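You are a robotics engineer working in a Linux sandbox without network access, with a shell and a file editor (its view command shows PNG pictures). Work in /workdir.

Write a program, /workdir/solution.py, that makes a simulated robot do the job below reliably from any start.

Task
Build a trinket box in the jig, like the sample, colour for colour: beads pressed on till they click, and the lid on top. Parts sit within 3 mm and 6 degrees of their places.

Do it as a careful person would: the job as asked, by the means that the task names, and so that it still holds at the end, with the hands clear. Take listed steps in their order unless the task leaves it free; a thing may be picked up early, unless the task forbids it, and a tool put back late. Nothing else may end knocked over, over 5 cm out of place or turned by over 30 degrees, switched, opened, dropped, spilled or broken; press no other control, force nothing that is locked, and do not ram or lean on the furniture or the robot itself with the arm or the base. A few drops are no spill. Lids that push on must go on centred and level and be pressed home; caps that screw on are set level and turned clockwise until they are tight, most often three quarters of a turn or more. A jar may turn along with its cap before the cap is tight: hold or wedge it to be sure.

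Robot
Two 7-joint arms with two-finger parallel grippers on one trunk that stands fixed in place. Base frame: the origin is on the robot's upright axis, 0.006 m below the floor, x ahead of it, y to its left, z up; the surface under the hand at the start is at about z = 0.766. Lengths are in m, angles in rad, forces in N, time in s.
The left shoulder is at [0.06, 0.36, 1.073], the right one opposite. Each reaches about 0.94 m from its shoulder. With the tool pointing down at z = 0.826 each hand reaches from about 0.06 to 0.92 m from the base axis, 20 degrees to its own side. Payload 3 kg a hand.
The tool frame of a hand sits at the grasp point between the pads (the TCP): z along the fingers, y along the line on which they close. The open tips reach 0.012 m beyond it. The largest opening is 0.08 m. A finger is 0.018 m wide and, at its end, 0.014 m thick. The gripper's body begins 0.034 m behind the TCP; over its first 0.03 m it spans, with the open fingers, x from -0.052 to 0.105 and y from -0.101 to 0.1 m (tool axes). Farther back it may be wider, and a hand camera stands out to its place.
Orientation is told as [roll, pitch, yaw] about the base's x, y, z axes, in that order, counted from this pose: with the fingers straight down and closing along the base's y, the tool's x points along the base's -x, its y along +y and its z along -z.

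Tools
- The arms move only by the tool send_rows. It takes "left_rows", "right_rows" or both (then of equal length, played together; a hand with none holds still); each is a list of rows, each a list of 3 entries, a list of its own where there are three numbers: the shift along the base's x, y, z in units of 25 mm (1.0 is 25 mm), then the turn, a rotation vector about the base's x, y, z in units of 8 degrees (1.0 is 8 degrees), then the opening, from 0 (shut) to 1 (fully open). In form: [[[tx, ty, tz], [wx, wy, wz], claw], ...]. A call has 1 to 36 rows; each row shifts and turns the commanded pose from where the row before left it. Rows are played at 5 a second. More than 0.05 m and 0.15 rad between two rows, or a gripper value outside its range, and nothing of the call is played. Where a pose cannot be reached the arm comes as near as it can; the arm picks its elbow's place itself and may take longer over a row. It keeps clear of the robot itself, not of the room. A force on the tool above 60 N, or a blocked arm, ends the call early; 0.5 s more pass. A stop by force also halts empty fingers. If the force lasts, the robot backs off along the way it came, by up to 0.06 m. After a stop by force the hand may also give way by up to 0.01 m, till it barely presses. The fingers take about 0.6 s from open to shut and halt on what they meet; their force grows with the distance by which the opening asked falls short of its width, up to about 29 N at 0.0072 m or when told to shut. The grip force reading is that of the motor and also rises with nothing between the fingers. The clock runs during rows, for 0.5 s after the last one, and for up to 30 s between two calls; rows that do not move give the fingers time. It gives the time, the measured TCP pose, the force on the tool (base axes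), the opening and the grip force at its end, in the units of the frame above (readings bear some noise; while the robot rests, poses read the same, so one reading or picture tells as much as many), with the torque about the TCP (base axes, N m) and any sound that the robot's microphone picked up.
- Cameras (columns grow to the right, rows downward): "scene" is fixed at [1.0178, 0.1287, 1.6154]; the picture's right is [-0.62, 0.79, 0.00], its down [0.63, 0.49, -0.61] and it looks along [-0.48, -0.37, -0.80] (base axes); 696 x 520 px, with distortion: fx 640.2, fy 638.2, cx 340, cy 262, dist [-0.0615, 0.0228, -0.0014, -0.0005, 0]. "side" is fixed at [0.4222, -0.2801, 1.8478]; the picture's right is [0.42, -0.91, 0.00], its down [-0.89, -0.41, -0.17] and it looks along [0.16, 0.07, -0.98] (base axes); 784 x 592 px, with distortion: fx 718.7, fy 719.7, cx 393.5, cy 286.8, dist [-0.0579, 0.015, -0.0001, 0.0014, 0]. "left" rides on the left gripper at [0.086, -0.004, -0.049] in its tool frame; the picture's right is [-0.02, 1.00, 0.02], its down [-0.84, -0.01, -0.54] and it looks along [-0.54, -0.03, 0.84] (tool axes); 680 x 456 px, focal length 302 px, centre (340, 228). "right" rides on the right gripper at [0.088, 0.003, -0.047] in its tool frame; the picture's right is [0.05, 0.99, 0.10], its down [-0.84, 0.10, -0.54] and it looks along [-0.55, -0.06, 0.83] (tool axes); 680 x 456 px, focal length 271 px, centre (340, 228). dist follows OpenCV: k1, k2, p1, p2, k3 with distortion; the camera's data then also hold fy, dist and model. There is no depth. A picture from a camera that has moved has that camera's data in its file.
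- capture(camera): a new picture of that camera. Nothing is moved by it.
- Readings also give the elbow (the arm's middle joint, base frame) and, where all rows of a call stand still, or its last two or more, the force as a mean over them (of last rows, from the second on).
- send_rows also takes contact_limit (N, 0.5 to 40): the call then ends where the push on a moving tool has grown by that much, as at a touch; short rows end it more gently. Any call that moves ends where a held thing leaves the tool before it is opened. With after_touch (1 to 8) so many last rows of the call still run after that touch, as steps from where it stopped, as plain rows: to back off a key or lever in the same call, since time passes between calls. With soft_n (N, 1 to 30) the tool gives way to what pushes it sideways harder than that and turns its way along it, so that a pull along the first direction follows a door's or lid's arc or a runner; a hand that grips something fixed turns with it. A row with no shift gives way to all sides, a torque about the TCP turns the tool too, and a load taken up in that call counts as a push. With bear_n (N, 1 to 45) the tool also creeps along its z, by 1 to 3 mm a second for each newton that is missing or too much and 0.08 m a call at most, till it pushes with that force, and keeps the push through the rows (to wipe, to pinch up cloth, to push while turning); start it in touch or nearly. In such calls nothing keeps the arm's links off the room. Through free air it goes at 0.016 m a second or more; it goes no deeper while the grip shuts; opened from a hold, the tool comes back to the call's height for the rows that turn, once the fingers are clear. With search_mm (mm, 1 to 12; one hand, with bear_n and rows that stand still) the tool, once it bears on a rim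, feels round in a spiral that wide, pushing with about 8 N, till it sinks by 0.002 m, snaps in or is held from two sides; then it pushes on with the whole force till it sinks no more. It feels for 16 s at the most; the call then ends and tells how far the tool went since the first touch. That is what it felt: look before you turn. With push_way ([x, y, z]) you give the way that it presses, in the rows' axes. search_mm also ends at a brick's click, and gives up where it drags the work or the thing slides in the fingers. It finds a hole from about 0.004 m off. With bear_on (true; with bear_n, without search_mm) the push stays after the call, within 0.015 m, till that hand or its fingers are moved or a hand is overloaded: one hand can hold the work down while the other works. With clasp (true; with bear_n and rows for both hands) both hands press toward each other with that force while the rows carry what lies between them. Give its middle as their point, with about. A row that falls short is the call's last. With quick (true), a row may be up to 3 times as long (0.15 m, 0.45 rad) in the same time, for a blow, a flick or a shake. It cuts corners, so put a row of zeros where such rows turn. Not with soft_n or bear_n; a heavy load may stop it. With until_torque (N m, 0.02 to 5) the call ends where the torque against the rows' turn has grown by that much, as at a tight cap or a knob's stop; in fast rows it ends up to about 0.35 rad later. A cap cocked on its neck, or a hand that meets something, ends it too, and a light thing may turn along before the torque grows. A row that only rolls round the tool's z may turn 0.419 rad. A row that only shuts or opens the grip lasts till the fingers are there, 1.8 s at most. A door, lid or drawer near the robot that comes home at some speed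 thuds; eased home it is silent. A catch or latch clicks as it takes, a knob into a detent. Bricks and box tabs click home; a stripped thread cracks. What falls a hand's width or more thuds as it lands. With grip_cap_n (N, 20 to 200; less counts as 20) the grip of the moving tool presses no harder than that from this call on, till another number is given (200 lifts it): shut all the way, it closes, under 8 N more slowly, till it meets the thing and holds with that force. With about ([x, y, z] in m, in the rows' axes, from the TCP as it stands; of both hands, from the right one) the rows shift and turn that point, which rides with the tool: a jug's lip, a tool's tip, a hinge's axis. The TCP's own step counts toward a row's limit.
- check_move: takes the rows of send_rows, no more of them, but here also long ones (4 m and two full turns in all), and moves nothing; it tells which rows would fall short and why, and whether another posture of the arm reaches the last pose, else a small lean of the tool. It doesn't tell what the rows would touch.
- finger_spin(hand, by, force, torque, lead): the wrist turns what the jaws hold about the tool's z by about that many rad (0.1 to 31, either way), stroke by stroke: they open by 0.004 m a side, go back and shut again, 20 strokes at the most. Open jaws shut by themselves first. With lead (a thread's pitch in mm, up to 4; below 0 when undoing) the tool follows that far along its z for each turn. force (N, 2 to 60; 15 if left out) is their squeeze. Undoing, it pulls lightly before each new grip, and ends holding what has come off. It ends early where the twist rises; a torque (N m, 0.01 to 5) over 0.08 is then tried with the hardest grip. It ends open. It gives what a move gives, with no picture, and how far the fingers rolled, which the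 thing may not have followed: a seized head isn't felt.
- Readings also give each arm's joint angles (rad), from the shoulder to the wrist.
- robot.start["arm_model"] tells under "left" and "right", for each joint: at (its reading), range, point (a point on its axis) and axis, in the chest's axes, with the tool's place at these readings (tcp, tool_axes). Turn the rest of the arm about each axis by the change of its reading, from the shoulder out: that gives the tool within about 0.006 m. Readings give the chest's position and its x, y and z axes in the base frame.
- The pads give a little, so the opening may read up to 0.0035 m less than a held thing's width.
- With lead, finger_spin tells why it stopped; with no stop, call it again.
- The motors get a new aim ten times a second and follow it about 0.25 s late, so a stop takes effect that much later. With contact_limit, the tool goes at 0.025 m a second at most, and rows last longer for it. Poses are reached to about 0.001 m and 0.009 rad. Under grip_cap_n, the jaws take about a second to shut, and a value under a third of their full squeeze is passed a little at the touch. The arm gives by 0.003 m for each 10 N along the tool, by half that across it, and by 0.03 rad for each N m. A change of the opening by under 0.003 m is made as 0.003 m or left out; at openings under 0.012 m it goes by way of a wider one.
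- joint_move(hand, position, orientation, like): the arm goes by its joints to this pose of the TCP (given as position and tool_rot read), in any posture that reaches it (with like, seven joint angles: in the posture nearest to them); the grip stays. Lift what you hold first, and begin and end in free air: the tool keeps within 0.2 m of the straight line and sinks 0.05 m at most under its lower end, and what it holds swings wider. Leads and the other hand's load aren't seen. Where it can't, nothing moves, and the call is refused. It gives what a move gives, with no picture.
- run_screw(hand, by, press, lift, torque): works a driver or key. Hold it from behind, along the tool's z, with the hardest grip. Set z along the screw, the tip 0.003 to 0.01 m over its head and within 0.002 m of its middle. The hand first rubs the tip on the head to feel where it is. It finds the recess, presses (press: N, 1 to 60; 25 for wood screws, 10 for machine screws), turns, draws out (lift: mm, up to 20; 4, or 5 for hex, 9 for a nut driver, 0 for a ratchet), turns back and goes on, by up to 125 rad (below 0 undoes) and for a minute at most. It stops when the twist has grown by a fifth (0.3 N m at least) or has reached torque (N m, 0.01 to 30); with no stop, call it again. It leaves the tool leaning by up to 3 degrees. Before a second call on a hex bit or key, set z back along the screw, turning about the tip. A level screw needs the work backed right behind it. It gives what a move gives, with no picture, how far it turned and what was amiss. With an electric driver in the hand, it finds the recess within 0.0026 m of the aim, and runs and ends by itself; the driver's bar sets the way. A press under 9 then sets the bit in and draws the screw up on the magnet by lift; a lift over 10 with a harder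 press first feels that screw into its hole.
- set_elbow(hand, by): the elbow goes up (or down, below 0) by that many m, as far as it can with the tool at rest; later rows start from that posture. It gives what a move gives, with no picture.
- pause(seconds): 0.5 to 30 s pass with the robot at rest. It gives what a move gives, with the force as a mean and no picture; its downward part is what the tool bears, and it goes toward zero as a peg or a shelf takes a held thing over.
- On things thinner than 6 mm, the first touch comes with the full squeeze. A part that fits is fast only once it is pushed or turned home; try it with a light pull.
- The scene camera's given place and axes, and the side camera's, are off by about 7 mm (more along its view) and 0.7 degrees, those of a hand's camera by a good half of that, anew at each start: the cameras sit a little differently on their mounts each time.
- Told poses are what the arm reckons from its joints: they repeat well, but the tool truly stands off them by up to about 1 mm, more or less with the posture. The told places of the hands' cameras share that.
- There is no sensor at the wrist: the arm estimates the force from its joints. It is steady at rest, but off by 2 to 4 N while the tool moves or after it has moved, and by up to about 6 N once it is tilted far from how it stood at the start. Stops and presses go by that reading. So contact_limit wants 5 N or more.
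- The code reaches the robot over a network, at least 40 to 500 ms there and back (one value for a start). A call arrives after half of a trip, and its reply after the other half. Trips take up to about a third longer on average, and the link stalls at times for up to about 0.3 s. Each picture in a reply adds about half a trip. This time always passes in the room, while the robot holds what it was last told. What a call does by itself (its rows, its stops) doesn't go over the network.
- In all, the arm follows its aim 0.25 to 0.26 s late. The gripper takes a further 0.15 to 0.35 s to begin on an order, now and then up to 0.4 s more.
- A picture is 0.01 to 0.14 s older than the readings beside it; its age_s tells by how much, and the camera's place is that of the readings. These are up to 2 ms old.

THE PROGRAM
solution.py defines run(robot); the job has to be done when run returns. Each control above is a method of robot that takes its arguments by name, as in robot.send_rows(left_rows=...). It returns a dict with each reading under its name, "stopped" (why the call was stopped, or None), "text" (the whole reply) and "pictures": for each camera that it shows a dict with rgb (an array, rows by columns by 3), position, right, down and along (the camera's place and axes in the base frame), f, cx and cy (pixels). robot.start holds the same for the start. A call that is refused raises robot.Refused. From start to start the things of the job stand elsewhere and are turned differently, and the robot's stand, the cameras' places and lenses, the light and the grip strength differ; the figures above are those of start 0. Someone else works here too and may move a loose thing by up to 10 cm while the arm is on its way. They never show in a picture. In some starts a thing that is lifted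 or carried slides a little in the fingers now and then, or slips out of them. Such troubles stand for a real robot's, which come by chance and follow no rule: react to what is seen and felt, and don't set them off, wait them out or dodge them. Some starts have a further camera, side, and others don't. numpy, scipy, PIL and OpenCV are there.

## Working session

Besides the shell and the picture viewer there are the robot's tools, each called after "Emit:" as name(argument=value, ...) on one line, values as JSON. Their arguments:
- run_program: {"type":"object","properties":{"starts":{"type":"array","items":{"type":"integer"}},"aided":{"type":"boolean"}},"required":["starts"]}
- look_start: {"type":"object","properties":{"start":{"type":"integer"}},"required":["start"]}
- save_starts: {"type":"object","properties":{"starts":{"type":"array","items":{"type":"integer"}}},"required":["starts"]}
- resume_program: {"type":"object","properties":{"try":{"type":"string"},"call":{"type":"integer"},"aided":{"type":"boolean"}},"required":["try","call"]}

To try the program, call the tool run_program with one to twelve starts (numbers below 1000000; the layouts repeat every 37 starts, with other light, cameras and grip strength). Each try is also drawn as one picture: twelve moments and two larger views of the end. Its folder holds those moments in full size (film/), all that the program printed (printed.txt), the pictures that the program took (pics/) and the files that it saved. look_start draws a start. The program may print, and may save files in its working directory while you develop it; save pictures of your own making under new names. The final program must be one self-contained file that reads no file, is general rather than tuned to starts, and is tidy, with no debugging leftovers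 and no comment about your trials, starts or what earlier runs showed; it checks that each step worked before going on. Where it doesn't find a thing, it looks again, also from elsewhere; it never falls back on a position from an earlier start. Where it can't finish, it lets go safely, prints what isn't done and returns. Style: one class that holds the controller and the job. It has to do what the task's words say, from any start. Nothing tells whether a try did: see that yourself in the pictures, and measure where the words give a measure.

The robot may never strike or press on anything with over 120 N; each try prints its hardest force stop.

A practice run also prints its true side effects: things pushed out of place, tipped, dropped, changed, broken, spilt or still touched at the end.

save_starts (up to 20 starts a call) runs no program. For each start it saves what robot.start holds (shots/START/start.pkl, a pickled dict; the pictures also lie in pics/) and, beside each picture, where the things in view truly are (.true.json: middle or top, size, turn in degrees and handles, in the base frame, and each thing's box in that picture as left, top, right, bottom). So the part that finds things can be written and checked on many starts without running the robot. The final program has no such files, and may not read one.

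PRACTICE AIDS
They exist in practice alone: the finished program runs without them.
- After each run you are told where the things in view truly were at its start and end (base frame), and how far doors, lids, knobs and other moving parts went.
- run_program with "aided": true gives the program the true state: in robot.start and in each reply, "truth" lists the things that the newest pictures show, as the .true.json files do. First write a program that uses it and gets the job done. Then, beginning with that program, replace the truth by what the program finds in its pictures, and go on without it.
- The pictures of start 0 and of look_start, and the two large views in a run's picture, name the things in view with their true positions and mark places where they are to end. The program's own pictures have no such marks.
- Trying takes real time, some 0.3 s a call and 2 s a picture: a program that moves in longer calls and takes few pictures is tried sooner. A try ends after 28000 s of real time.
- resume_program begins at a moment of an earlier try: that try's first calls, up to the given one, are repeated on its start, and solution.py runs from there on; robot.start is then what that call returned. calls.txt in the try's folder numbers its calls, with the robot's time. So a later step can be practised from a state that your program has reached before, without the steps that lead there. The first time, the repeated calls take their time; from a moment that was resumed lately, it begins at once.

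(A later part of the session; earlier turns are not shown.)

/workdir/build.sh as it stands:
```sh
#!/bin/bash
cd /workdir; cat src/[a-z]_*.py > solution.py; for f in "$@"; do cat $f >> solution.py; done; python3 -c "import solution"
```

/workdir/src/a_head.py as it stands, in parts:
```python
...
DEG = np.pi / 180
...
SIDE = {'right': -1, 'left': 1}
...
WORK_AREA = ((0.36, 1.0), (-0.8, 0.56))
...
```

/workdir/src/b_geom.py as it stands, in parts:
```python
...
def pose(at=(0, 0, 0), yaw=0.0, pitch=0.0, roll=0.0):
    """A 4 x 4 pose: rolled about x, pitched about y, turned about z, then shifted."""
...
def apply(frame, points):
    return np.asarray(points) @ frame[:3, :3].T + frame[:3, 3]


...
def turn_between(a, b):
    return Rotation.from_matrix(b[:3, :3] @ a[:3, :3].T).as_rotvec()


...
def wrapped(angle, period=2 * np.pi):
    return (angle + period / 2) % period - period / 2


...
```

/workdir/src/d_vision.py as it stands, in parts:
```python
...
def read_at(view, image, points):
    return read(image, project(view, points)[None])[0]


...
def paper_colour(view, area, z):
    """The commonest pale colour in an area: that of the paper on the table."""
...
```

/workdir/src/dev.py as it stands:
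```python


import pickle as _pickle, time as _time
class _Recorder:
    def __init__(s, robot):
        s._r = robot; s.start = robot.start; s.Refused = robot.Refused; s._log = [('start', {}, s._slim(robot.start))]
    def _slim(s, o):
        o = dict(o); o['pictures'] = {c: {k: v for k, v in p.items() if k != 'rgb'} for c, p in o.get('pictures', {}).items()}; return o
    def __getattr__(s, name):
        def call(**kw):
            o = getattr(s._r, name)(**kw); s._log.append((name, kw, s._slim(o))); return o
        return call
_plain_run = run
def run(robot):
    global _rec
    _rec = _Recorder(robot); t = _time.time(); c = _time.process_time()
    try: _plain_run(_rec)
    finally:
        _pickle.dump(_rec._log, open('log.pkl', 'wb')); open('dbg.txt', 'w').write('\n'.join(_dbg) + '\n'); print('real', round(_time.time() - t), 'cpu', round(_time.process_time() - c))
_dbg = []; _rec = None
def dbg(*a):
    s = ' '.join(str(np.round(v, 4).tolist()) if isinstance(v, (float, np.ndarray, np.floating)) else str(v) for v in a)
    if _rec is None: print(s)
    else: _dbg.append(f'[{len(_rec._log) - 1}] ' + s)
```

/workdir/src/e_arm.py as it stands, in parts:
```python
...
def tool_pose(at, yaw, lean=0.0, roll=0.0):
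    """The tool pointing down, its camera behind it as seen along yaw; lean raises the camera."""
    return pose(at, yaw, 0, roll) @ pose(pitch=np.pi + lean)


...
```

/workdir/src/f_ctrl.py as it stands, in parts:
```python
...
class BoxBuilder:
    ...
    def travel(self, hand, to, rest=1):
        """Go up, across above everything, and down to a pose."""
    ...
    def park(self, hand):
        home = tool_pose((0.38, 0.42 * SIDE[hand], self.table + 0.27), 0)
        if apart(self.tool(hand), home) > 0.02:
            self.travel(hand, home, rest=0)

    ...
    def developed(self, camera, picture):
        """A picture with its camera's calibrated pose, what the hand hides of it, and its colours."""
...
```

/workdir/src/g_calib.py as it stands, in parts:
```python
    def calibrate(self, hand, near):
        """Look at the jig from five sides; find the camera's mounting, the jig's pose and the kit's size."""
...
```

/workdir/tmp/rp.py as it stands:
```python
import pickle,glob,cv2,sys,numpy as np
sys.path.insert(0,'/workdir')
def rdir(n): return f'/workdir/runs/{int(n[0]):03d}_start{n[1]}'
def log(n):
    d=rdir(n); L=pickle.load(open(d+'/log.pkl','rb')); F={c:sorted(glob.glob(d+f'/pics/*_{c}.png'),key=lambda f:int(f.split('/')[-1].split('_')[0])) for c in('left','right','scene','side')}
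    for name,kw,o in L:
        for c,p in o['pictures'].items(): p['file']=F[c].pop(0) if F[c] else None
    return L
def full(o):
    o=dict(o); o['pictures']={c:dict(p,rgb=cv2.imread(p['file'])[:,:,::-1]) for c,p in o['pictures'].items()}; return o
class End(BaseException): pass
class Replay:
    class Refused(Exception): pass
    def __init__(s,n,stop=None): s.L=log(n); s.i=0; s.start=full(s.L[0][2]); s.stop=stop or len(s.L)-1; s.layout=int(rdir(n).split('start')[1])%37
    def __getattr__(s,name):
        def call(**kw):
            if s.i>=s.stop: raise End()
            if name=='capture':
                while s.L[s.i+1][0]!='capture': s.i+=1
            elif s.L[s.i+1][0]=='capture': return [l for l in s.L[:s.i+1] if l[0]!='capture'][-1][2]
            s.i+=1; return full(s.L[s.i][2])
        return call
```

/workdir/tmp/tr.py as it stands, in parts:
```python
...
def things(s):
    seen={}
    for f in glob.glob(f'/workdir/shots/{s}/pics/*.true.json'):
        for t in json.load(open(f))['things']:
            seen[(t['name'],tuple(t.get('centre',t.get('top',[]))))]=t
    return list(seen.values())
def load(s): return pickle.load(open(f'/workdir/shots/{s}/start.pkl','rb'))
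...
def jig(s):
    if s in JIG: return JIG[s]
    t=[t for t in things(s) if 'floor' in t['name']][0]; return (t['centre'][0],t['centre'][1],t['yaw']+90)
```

View /workdir/tmp/m.png

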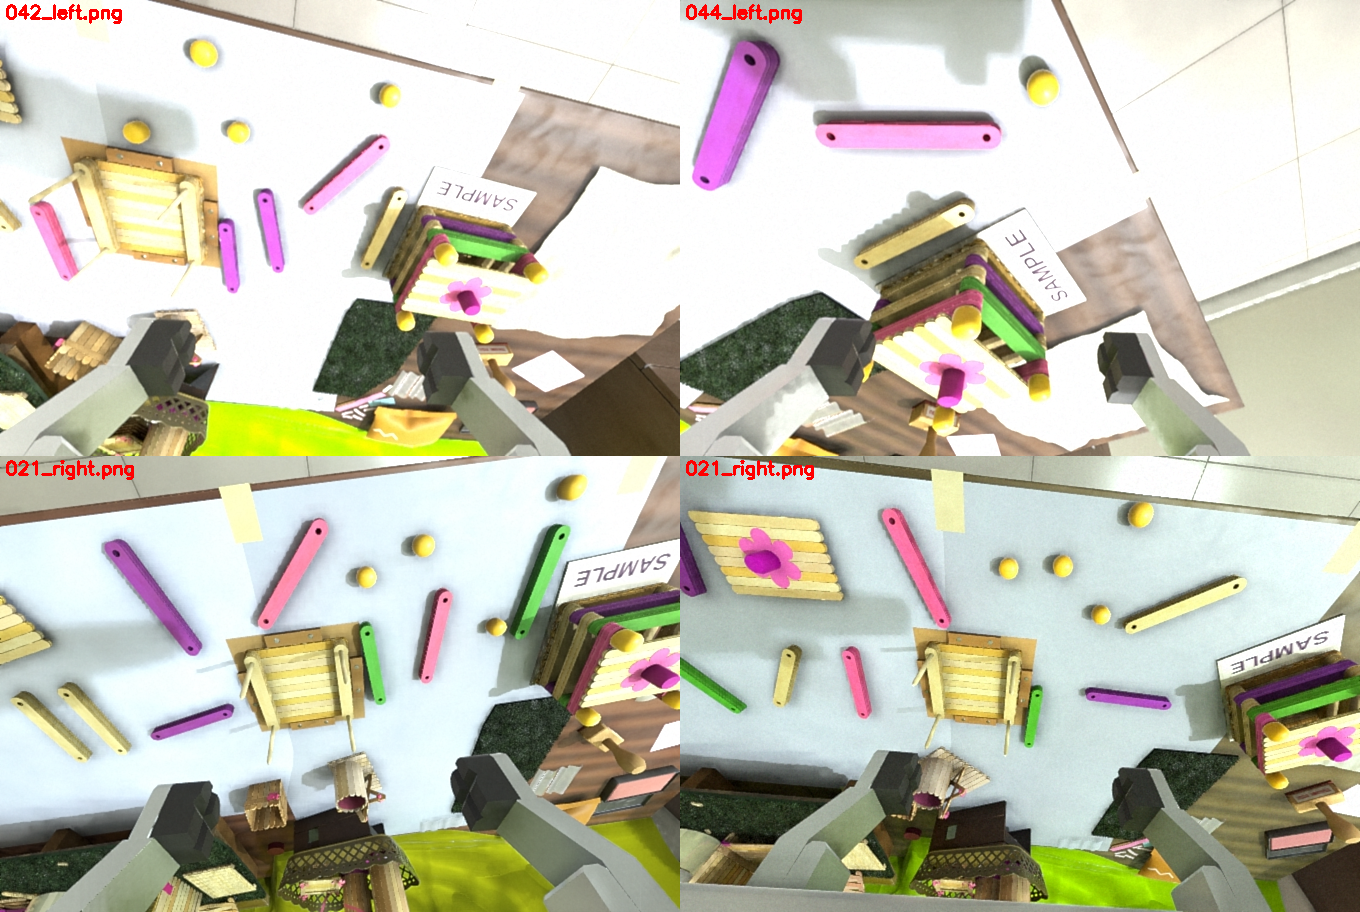

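```bash
cd /workdir && cat > tmp/steps.py <<'EOF'


def run(robot):
    b = BoxBuilder(robot)
    b.park('left')
    b.travel('right', tool_pose((0.7, -0.2, 0.95), 0.4, 0.2), rest=3)
    def go(rows, **k):
        b.state = robot.send_rows(right_rows=[[(np.array(t) / 25).tolist(), (np.array(w) / 8).tolist(), 1.0] for t, w in rows], **k)
    Z = (0, 0, 0); R = [(Z, Z)] * 3
    for i in range(8): go([((0.3, 0, 0), Z)] + R)
    for i in range(8): go([((0, -0.4, 0), Z)] + R)
    for i in range(8): go([(Z, (0, 0, 0.15))] + R)
    for d in (0.5, 0.6, 0.7, 0.9, 1.2, 1.4, 1.6, -0.5, -0.6, -0.7, -0.9, -1.2, -1.4, -1.6): go([((d, 0, 0), Z)] + R)
    for d in (0.2, 0.3, 0.4, 0.7, 1.3, -0.2, -0.3, -0.4, -0.7, -1.3): go([((d, 0, -3), Z)] + R)
    for d in (0.2, 0.3, 0.4, 0.7, 1.3, -0.2, -0.3, -0.4, -0.7, -1.3): go([((d, 0, 3), Z)] + R, contact_limit=10)
    for d in (0.2, 0.3, 0.4, 0.7, -0.2, -0.3, -0.4, -0.7): go([((3, 0, 0), Z), ((d - 3, 0, 0), Z)] + R)
    for d in (0.1, 0.2, 0.3, 0.7, -0.1, -0.2, -0.3, -0.7): go([((0, 0, 2), (0, 0, d))] + R)
    for d in (0.3, 0.3, 0.3, -0.3, -0.3, -0.3): go([((d, 0, -2), Z)] + R, soft_n=8)
EOF
./build.sh tmp/steps.py src/dev.py
```

```text
(no output)
```

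Emit:
run_program(starts=[0,3])

```text
start 0: the program ran to its end; ended at 125 s after 82 calls; force stops 0; side effects: none; picture: runs/007_start0/film.png
truly, at the start (base frame, m): purple drilled bar middle [0.688, -0.041, 0.772], turned -12.0 degrees; purple drilled bar middle [0.5, -0.196, 0.772], turned 96.0 degrees; plain drilled bar middle [0.701, -0.136, 0.772], turned -170.0 degrees; plain drilled bar middle [0.656, 0.011, 0.772], turned -6.0 degrees; green drilled bar middle [0.63, -0.076, 0.772], turned 3.0 degrees; green drilled bar middle [0.648, -0.588, 0.772], turned 141.0 degrees; pink drilled bar middle [0.651, -0.354, 0.772], turned 155.0 degrees; pink drilled bar middle [0.665, -0.435, 0.772], turned -55.0 degrees; knobbed stick lid middle [0.511, -0.418, 0.781], turned -124.0 degrees; corner bead middle [0.54, -0.233, 0.774], turned 179.0 degrees; corner bead middle [0.547, -0.026, 0.774], turned 99.0 degrees; corner bead middle [0.52, -0.291, 0.774], turned -55.0 degrees; corner bead middle [0.536, -0.141, 0.774], turned -99.0 degrees; sample trinket box middle [0.637, 0.111, 0.814], turned -89.0 degrees; rubber stamp middle [0.855, 0.211, 0.805], turned -56.0 degrees; cotton rag middle [0.671, 0.352, 0.767], its own corners [[0.525, 0.486, 0.767], [0.534, 0.226, 0.768], [0.8, 0.229, 0.766], [0.791, 0.488, 0.768]], 100% lying open
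truly, at the end (base frame, m): purple drilled bar middle [0.688, -0.041, 0.772], turned -12.0 degrees; purple drilled bar middle [0.5, -0.196, 0.772], turned 96.0 degrees; plain drilled bar middle [0.701, -0.136, 0.772], turned -170.0 degrees; plain drilled bar middle [0.656, 0.011, 0.772], turned -6.0 degrees; green drilled bar middle [0.63, -0.076, 0.772], turned 3.0 degrees; green drilled bar middle [0.648, -0.588, 0.772], turned 141.0 degrees; pink drilled bar middle [0.651, -0.354, 0.772], turned 155.0 degrees; pink drilled bar middle [0.665, -0.435, 0.772], turned -55.0 degrees; knobbed stick lid middle [0.511, -0.418, 0.781], turned -124.0 degrees; corner bead middle [0.54, -0.233, 0.774], turned 179.0 degrees; corner bead middle [0.547, -0.026, 0.774], turned 99.0 degrees; corner bead middle [0.52, -0.291, 0.774], turned -55.0 degrees; corner bead middle [0.536, -0.141, 0.774], turned -99.0 degrees; dowelled stick floor middle [0.642, -0.235, 0.804], turned -95.0 degrees; pen stand with a star middle [0.81, -0.265, 0.807], turned -97.0 degrees; square stick pot middle [0.893, -0.382, 0.79], turned -139.0 degrees
real 79 cpu 0

start 3: the program ran to its end; ended at 117 s after 82 calls; force stops 0; side effects: none; picture: runs/007_start3/film.png
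truly, at the start (base frame, m): purple drilled bar middle [0.857, -0.041, 0.762], turned -25.0 degrees; purple drilled bar middle [0.607, -0.395, 0.762], turned 72.0 degrees; plain drilled bar middle [0.682, -0.153, 0.762], turned 31.0 degrees; plain drilled bar middle [0.664, -0.265, 0.762], turned -157.0 degrees; green drilled bar middle [0.76, -0.491, 0.762], turned -146.0 degrees; green drilled bar middle [0.774, -0.319, 0.762], turned 171.0 degrees; pink drilled bar middle [0.708, -0.045, 0.762], turned -121.0 degrees; pink drilled bar middle [0.782, -0.366, 0.762], turned -1.0 degrees; knobbed stick lid middle [0.675, -0.434, 0.771], turned -119.0 degrees; corner bead middle [0.739, 0.052, 0.764], turned 179.0 degrees; corner bead middle [0.762, -0.036, 0.764], turned 39.0 degrees; corner bead middle [0.651, -0.027, 0.764], turned -53.0 degrees; corner bead middle [0.705, 0.044, 0.764], turned -9.0 degrees; sample trinket box middle [0.801, 0.158, 0.802], turned -132.0 degrees; dowelled stick floor middle [0.8, -0.189, 0.793], turned -96.0 degrees; cotton rag middle [0.837, 0.398, 0.757], its own corners [[0.692, 0.534, 0.758], [0.699, 0.274, 0.758], [0.964, 0.273, 0.757], [0.959, 0.532, 0.758]], 100% lying open
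truly, at the end (base frame, m): purple drilled bar middle [0.857, -0.041, 0.762], turned -25.0 degrees; purple drilled bar middle [0.607, -0.395, 0.762], turned 72.0 degrees; plain drilled bar middle [0.682, -0.153, 0.762], turned 31.0 degrees; plain drilled bar middle [0.664, -0.265, 0.762], turned -157.0 degrees; green drilled bar middle [0.76, -0.491, 0.762], turned -146.0 degrees; green drilled bar middle [0.774, -0.319, 0.762], turned 171.0 degrees; pink drilled bar middle [0.708, -0.045, 0.762], turned -121.0 degrees; pink drilled bar middle [0.782, -0.366, 0.762], turned -1.0 degrees; knobbed stick lid middle [0.675, -0.434, 0.771], turned -119.0 degrees; corner bead middle [0.739, 0.052, 0.764], turned 179.0 degrees; corner bead middle [0.762, -0.036, 0.764], turned 39.0 degrees; corner bead middle [0.651, -0.027, 0.764], turned -53.0 degrees; corner bead middle [0.705, 0.044, 0.764], turned -9.0 degrees; dowelled stick floor middle [0.8, -0.189, 0.793], turned -96.0 degrees; pen stand with a star middle [0.977, -0.197, 0.795], turned -103.0 degrees; square stick pot middle [1.024, -0.342, 0.778], turned -135.0 degrees
real 73 cpu 0
```

```bash
cd /workdir && cat > tmp/t4.py <<'EOF'
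import sys; sys.path.insert(0,'/workdir'); sys.path.insert(0,'/workdir/tmp')
import rp; from solution import *
np.set_printoptions(precision=2,suppress=True,linewidth=200,sign=' ',floatmode='fixed')
def tool(o,hand):
    r,p,y=o[hand+'_tool_rot']; return pose(o[hand+'_position'],y,p,r)@pose(pitch=np.pi)
L=rp.log((7,3)); h='right'; C=tool(L[0][2],h); prev=C.copy()
for i,(n,k,o) in enumerate(L):
    if n!='send_rows' or 'right_rows' not in k: continue
    c0=C.copy()
    for t,w,cl in k[h+'_rows']:
        C[:3,3]+=np.array(t)*0.025; C[:3,:3]=Rotation.from_rotvec(np.array(w)*8*DEG).as_matrix()@C[:3,:3]
    m=tool(o,h); f=lambda v:' '.join('%.1f'%x for x in v)
    print(i,'cmd',f((C-c0)[:3,3]*1000),'%.2f'%(turn_between(c0,C)[2]/DEG),'| did',f((m-prev)[:3,3]*1000),'%.2f'%(turn_between(prev,m)[2]/DEG),'| err',f((m[:3,3]-C[:3,3])*1000),'%.2f'%(turn_between(C,m)[2]/DEG))
    prev=m
EOF
python3 tmp/t4.py
```

```text
2 cmd 174.6 44.3 -56.7 22.73 | did 174.3 44.3 -56.8 22.63 | err -0.3 0.0 -0.1 -0.09
3 cmd 0.3 0.0 0.0 0.00 | did 0.0 0.0 0.0 0.00 | err -0.6 0.0 -0.1 -0.09
4 cmd 0.3 0.0 0.0 0.00 | did 1.2 -0.2 -0.1 0.00 | err 0.3 -0.2 -0.2 -0.09
5 cmd 0.3 0.0 0.0 0.00 | did 0.0 0.0 0.0 0.00 | err 0.0 -0.2 -0.2 -0.09
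6 cmd 0.3 0.0 0.0 0.00 | did 0.0 0.0 0.0 0.00 | err -0.3 -0.2 -0.2 -0.09
7 cmd 0.3 0.0 0.0 0.00 | did 0.0 0.0 0.0 0.00 | err -0.6 -0.2 -0.2 -0.09
8 cmd 0.3 0.0 0.0 0.00 | did 0.7 0.4 0.5 0.00 | err -0.2 0.2 0.3 -0.09
9 cmd 0.3 0.0 0.0 0.00 | did 0.0 0.0 -0.1 0.00 | err -0.5 0.2 0.2 -0.09
10 cmd 0.3 0.0 0.0 0.00 | did 0.0 0.0 0.0 0.00 | err -0.8 0.2 0.2 -0.09
11 cmd 0.0 -0.4 0.0 0.00 | did 0.3 -1.1 -0.2 0.00 | err -0.5 -0.5 0.0 -0.09
12 cmd 0.0 -0.4 0.0 0.00 | did 0.0 0.0 0.1 0.00 | err -0.5 -0.1 0.1 -0.09
13 cmd 0.0 -0.4 0.0 0.00 | did 0.0 0.0 0.0 0.00 | err -0.5 0.3 0.1 -0.09
14 cmd 0.0 -0.4 0.0 0.00 | did 0.8 -0.8 0.2 0.00 | err 0.3 -0.1 0.3 -0.09
15 cmd 0.0 -0.4 0.0 0.00 | did 0.0 0.0 0.1 0.00 | err 0.3 0.3 0.4 -0.09
16 cmd 0.0 -0.4 0.0 0.00 | did -0.4 -0.5 -0.2 0.00 | err -0.1 0.2 0.2 -0.09
17 cmd 0.0 -0.4 0.0 0.00 | did 0.5 -0.8 -0.3 0.00 | err 0.4 -0.2 -0.1 -0.09
18 cmd 0.0 -0.4 0.0 0.00 | did 0.0 0.0 0.1 0.00 | err 0.4 0.2 0.0 -0.09
19 cmd 0.0 0.0 0.0 0.15 | did 0.0 0.0 0.0 0.00 | err 0.4 0.2 0.0 -0.24
20 cmd 0.0 0.0 0.0 0.15 | did 0.0 0.0 0.0 0.52 | err 0.4 0.2 0.0 0.12
21 cmd 0.0 0.0 0.0 0.15 | did 0.0 0.0 0.0 0.00 | err 0.4 0.2 0.0 -0.03
22 cmd 0.0 0.0 0.0 0.15 | did 0.0 0.0 0.0 0.00 | err 0.4 0.2 0.0 -0.18
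23 cmd 0.0 0.0 0.0 0.15 | did 0.0 0.0 0.1 0.46 | err 0.4 0.2 0.1 0.13
24 cmd 0.0 0.0 0.0 0.15 | did 0.0 0.0 -0.1 0.00 | err 0.4 0.2 0.0 -0.02
25 cmd 0.0 0.0 0.0 0.15 | did 0.0 0.0 0.0 0.00 | err 0.4 0.2 0.0 -0.17
26 cmd 0.0 0.0 0.0 0.15 | did 0.0 0.0 0.0 0.00 | err 0.4 0.2 0.0 -0.32
27 cmd 0.5 0.0 0.0 0.00 | did 0.0 0.0 0.0 0.00 | err -0.1 0.2 0.0 -0.32
28 cmd 0.6 0.0 0.0 0.00 | did 1.2 -0.4 -0.1 0.52 | err 0.5 -0.2 -0.1 0.20
29 cmd 0.7 0.0 0.0 0.00 | did 0.0 0.0 0.0 0.00 | err -0.2 -0.2 -0.1 0.20
30 cmd 0.9 0.0 0.0 0.00 | did 1.1 0.3 0.0 0.00 | err 0.0 0.1 -0.1 0.20
31 cmd 1.2 0.0 0.0 0.00 | did 1.4 -0.3 0.1 0.00 | err 0.2 -0.2 0.0 0.20
32 cmd 1.4 0.0 0.0 0.00 | did 1.1 -0.2 0.2 0.00 | err -0.1 -0.4 0.2 0.20
33 cmd 1.6 0.0 0.0 0.00 | did 1.7 0.6 0.1 0.00 | err 0.0 0.2 0.3 0.20
34 cmd -0.5 0.0 0.0 0.00 | did 0.0 -0.1 0.1 0.00 | err 0.5 0.1 0.4 0.20
35 cmd -0.6 0.0 0.0 0.00 | did -1.1 -0.4 0.0 0.00 | err 0.0 -0.3 0.4 0.20
36 cmd -0.7 0.0 0.0 0.00 | did -0.7 0.0 -0.7 0.00 | err 0.0 -0.3 -0.3 0.20
37 cmd -0.9 0.0 0.0 0.00 | did -1.4 0.6 0.5 0.00 | err -0.5 0.3 0.2 0.20
38 cmd -1.2 0.0 0.0 0.00 | did -0.8 -0.7 -0.2 0.00 | err -0.1 -0.4 0.0 0.20
39 cmd -1.4 0.0 0.0 0.00 | did -1.6 0.3 -0.2 0.00 | err -0.3 -0.1 -0.2 0.20
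40 cmd -1.6 0.0 0.0 0.00 | did -0.7 -0.4 0.1 0.00 | err 0.6 -0.5 -0.1 0.20
41 cmd 0.2 0.0 -3.0 0.00 | did 0.1 0.1 -2.7 0.00 | err 0.5 -0.4 0.2 0.20
42 cmd 0.3 0.0 -3.0 0.00 | did -0.1 0.1 -3.3 0.00 | err 0.1 -0.3 -0.1 0.20
43 cmd 0.4 0.0 -3.0 0.00 | did 0.0 0.2 -2.9 0.00 | err -0.3 -0.1 0.0 0.20
44 cmd 0.7 0.0 -3.0 0.00 | did 0.8 0.8 -2.6 0.00 | err -0.2 0.7 0.4 0.20
45 cmd 1.3 0.0 -3.0 0.00 | did 1.6 -0.7 -3.0 0.00 | err 0.1 0.0 0.4 0.20
46 cmd -0.2 0.0 -3.0 0.00 | did 0.1 0.1 -3.6 0.00 | err 0.4 0.1 -0.2 0.20
47 cmd -0.3 0.0 -3.0 0.00 | did -0.8 -0.1 -2.5 0.00 | err -0.1 0.0 0.3 0.20
48 cmd -0.4 0.0 -3.0 0.00 | did 0.3 -0.1 -3.4 0.00 | err 0.6 -0.1 -0.1 0.20
49 cmd -0.7 0.0 -3.0 0.00 | did -1.6 -0.6 -2.4 0.00 | err -0.3 -0.7 0.5 0.20
50 cmd -1.3 0.0 -3.0 0.00 | did -1.3 0.4 -2.9 0.00 | err -0.3 -0.3 0.6 0.20
51 cmd 0.2 0.0 3.0 0.00 | did 0.7 0.4 2.5 0.00 | err 0.2 0.1 0.1 0.20
52 cmd 0.3 0.0 3.0 0.00 | did -0.2 -0.2 2.9 0.00 | err -0.3 -0.1 0.0 0.20
53 cmd 0.4 0.0 3.0 0.00 | did 0.4 0.1 3.1 0.00 | err -0.3 0.0 0.1 0.20
54 cmd 0.7 0.0 3.0 0.00 | did 1.2 -0.3 3.0 0.00 | err 0.2 -0.3 0.1 0.20
55 cmd 1.3 0.0 3.0 0.00 | did 0.7 0.3 3.1 0.00 | err -0.4 0.0 0.2 0.20
56 cmd -0.2 0.0 3.0 0.00 | did 0.0 -0.2 3.0 0.00 | err -0.2 -0.2 0.2 0.20
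57 cmd -0.3 0.0 3.0 0.00 | did 0.1 0.1 2.9 0.00 | err 0.2 -0.1 0.1 0.20
58 cmd -0.4 0.0 3.0 0.00 | did 0.1 0.0 3.1 0.00 | err 0.7 -0.1 0.2 0.20
59 cmd -0.7 0.0 3.0 0.00 | did -1.3 -0.5 2.6 0.00 | err 0.1 -0.6 -0.2 0.20
60 cmd -1.3 0.0 3.0 0.00 | did -1.4 0.4 2.9 0.00 | err 0.0 -0.2 -0.3 0.20
61 cmd 0.2 0.0 0.0 0.00 | did 0.2 -0.1 -0.2 0.00 | err 0.0 -0.3 -0.5 0.20
62 cmd 0.3 0.0 0.0 0.00 | did 0.2 -0.1 0.7 0.00 | err -0.1 -0.4 0.2 0.20
63 cmd 0.4 0.0 0.0 0.00 | did 0.9 0.4 0.2 0.00 | err 0.4 0.0 0.4 0.20
64 cmd 0.7 0.0 0.0 0.00 | did 0.6 -0.2 0.3 0.00 | err 0.3 -0.2 0.7 0.20
65 cmd -0.2 0.0 0.0 0.00 | did -0.4 0.0 -0.4 0.00 | err 0.1 -0.2 0.3 0.20
66 cmd -0.3 0.0 0.0 0.00 | did -0.5 0.0 0.0 0.00 | err -0.1 -0.2 0.3 0.20
67 cmd -0.4 0.0 0.0 0.00 | did -0.2 -0.2 -0.1 0.00 | err 0.1 -0.4 0.2 0.20
68 cmd -0.7 0.0 0.0 0.00 | did -0.6 0.2 0.0 0.00 | err 0.2 -0.2 0.2 0.20
69 cmd 0.0 0.0 2.0 0.10 | did -0.1 0.0 1.9 0.00 | err 0.1 -0.2 0.1 0.10
70 cmd 0.0 0.0 2.0 0.20 | did -0.1 0.1 2.0 0.00 | err 0.0 -0.1 0.1 -0.10
71 cmd 0.0 0.0 2.0 0.30 | did 0.1 -0.2 2.2 0.52 | err 0.1 -0.3 0.3 0.11
72 cmd 0.0 0.0 2.0 0.70 | did -0.2 0.2 1.8 0.52 | err -0.1 -0.1 0.1 -0.07
73 cmd 0.0 0.0 2.0 -0.10 | did 0.1 0.0 2.1 0.00 | err 0.0 -0.1 0.2 0.03
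74 cmd 0.0 0.0 2.0 -0.20 | did 0.0 0.1 1.7 0.00 | err 0.0 0.0 -0.1 0.23
75 cmd 0.0 0.0 2.0 -0.30 | did 0.2 0.0 2.4 -0.52 | err 0.2 0.0 0.3 0.01
76 cmd 0.0 0.0 2.0 -0.70 | did -0.1 -0.2 1.8 -0.52 | err 0.1 -0.2 0.1 0.20
77 cmd 0.3 0.0 -2.0 0.00 | did 0.0 0.0 -2.4 0.00 | err -0.2 -0.2 -0.3 0.20
78 cmd 0.3 0.0 -2.0 0.00 | did -0.2 0.1 -1.7 0.00 | err -0.7 -0.1 0.0 0.20
79 cmd 0.3 0.0 -2.0 0.00 | did 1.1 0.6 -2.1 0.00 | err 0.1 0.5 -0.1 0.20
80 cmd -0.3 0.0 -2.0 0.00 | did -1.1 -0.5 -1.8 0.00 | err -0.7 0.0 0.1 0.20
81 cmd -0.3 0.0 -2.0 0.00 | did 0.1 0.0 -2.0 0.00 | err -0.3 0.0 0.1 0.20
82 cmd -0.3 0.0 -2.0 0.00 | did 0.0 0.2 -2.1 0.00 | err 0.0 0.2 0.0 0.20
```

```bash
cd /workdir
cat > tmp/t5.py <<'EOF'
import sys,time,pickle; sys.path.insert(0,'/workdir'); sys.path.insert(0,'/workdir/tmp')
import tr, rp; import solution as S; from solution import *
np.set_printoptions(precision=3,suppress=True,linewidth=200)
import collections
D=collections.defaultdict(list)
for s in range(25):
    x,y,a=tr.jig(s); J=pose((x,y,0),a*DEG)
    for t in tr.things(s):
        if 'bar' in t['name'] or 'bead' in t['name'] or 'size' not in t or 'knobbed' in t['name']: continue
        D[t['name']].append(np.r_[apply(inv(J),t['centre'])[:2],t['size'],wrapped(t['yaw']-a,360)])
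for n,v in D.items():
    v=np.array(v); print(n,len(v),v.min(0),v.max(0))
for s in (12,6,11):
    r=rp.Replay((6,s)); b=BoxBuilder(r); cal=pickle.load(open(f'tmp/cal{s}.pkl','rb'))
    for h in SIDE: b.mount[h]=cal[h][0]
    for n,k,o in r.L:
        if n!='capture' or k['camera']!=('left' if s==12 else 'right'): continue
        c=k['camera']; v=b.developed(c,rp.full(o)['pictures'][c]); out=[]
        for t in tr.things(s):
            if t['name'][:2] in('pu','pi'):
                p=np.array([t['centre']])+(0,0,0.006); px=read_at(v,cv2.blur(v.rgb,(3,3)),p)[0]
                if read_at(v,v.clear,p)[0]>0.9: out.append((t['name'][:2],px.round().astype(int).tolist()))
        print(s,c,paper_colour(v,WORK_AREA,b.table),out)
EOF
python3 tmp/t5.py
```

```text
sample trinket box 21 [  -0.044    0.339    0.111    0.148    0.088 -126.   ] [ -0.016   0.357   0.12    0.16    0.095 -32.   ]
rubber stamp 1 [  0.173   0.463   0.062   0.032   0.078 -51.   ] [  0.173   0.463   0.062   0.032   0.078 -51.   ]
dowelled stick floor 17 [ -0.     -0.      0.105   0.105   0.07  -90.   ] [  0.      0.      0.114   0.114   0.076 -90.   ]
pen stand with a star 1 [   0.174    0.008    0.103    0.078    0.078 -112.   ] [   0.174    0.008    0.103    0.078    0.078 -112.   ]
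turf offcut 2 [  0.225   0.304   0.141   0.283   0.006 -90.   ] [  0.231   0.309   0.15    0.29    0.007 -90.   ]
square stick pot 1 [   0.218   -0.118    0.08     0.058    0.046 -129.   ] [   0.218   -0.118    0.08     0.058    0.046 -129.   ]
12 left [254.648 254.645 254.508] [('pu', [255, 135, 255]), ('pi', [254, 212, 254])]
12 left [254.584 254.625 254.625] [('pu', [242, 119, 254]), ('pi', [255, 183, 252]), ('pi', [250, 174, 233])]
12 left [254.014 254.184 254.281] [('pu', [227, 111, 238]), ('pu', [231, 113, 243]), ('pi', [255, 177, 241]), ('pi', [252, 158, 217])]
12 left [253.699 254.029 254.062] [('pi', [248, 165, 216])]
12 left [254.17  254.441 254.508] [('pu', [230, 114, 245]), ('pu', [237, 125, 245]), ('pi', [254, 150, 211])]
12 left [254.634 254.65  254.594] [('pu', [252, 122, 255]), ('pu', [251, 123, 254]), ('pi', [255, 191, 254]), ('pi', [255, 172, 240])]
12 left [254.656 254.627 254.431] [('pu', [242, 118, 254]), ('pi', [255, 184, 253])]
6 right [226.988 247.    254.031] [('pu', [168, 83, 169]), ('pu', [173, 88, 175]), ('pi', [255, 143, 179])]
6 right [225.309 243.206 250.904] [('pu', [118, 58, 110]), ('pi', [254, 156, 185])]
6 right [223.031 240.461 248.467] [('pu', [170, 85, 172]), ('pu', [167, 85, 167]), ('pi', [254, 144, 175]), ('pi', [255, 150, 178])]
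6 right [193.594 197.386 177.906] [('pu', [172, 88, 172]), ('pi', [255, 150, 184]), ('pi', [253, 175, 205])]
6 right [241.086 254.609 254.766] [('pu', [179, 90, 181]), ('pi', [255, 146, 180]), ('pi', [254, 166, 197])]
6 right [232.264 251.281 254.388] [('pu', [176, 91, 181]), ('pu', [182, 98, 188]), ('pi', [254, 151, 183])]
6 right [231.    249.156 254.253] [('pu', [176, 88, 179]), ('pu', [171, 86, 172]), ('pi', [255, 144, 177]), ('pi', [255, 155, 187])]
11 right [228.    247.887 248.035] [('pu', [212, 106, 229]), ('pu', [181, 80, 195]), ('pi', [255, 128, 180]), ('pi', [255, 127, 178])]
11 right [235.148 252.727 252.141] [('pu', [212, 105, 229]), ('pi', [224, 88, 117])]
11 right [227.312 246.816 246.43 ] [('pu', [199, 98, 217]), ('pi', [254, 129, 180]), ('pi', [253, 124, 175])]
11 right [226.815 246.26  244.709] [('pu', [202, 111, 218]), ('pi', [254, 124, 173])]
11 right [252.47  254.466 254.453] [('pu', [217, 110, 236]), ('pu', [146, 66, 149]), ('pi', [253, 119, 171]), ('pi', [254, 139, 196])]
11 right [224.6   244.341 245.267] [('pu', [184, 83, 198]), ('pi', [255, 139, 188]), ('pi', [253, 120, 171])]
11 right [209.825 227.864 227.563] [('pu', [183, 85, 196]), ('pi', [254, 113, 161]), ('pi', [255, 116, 163])]
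```

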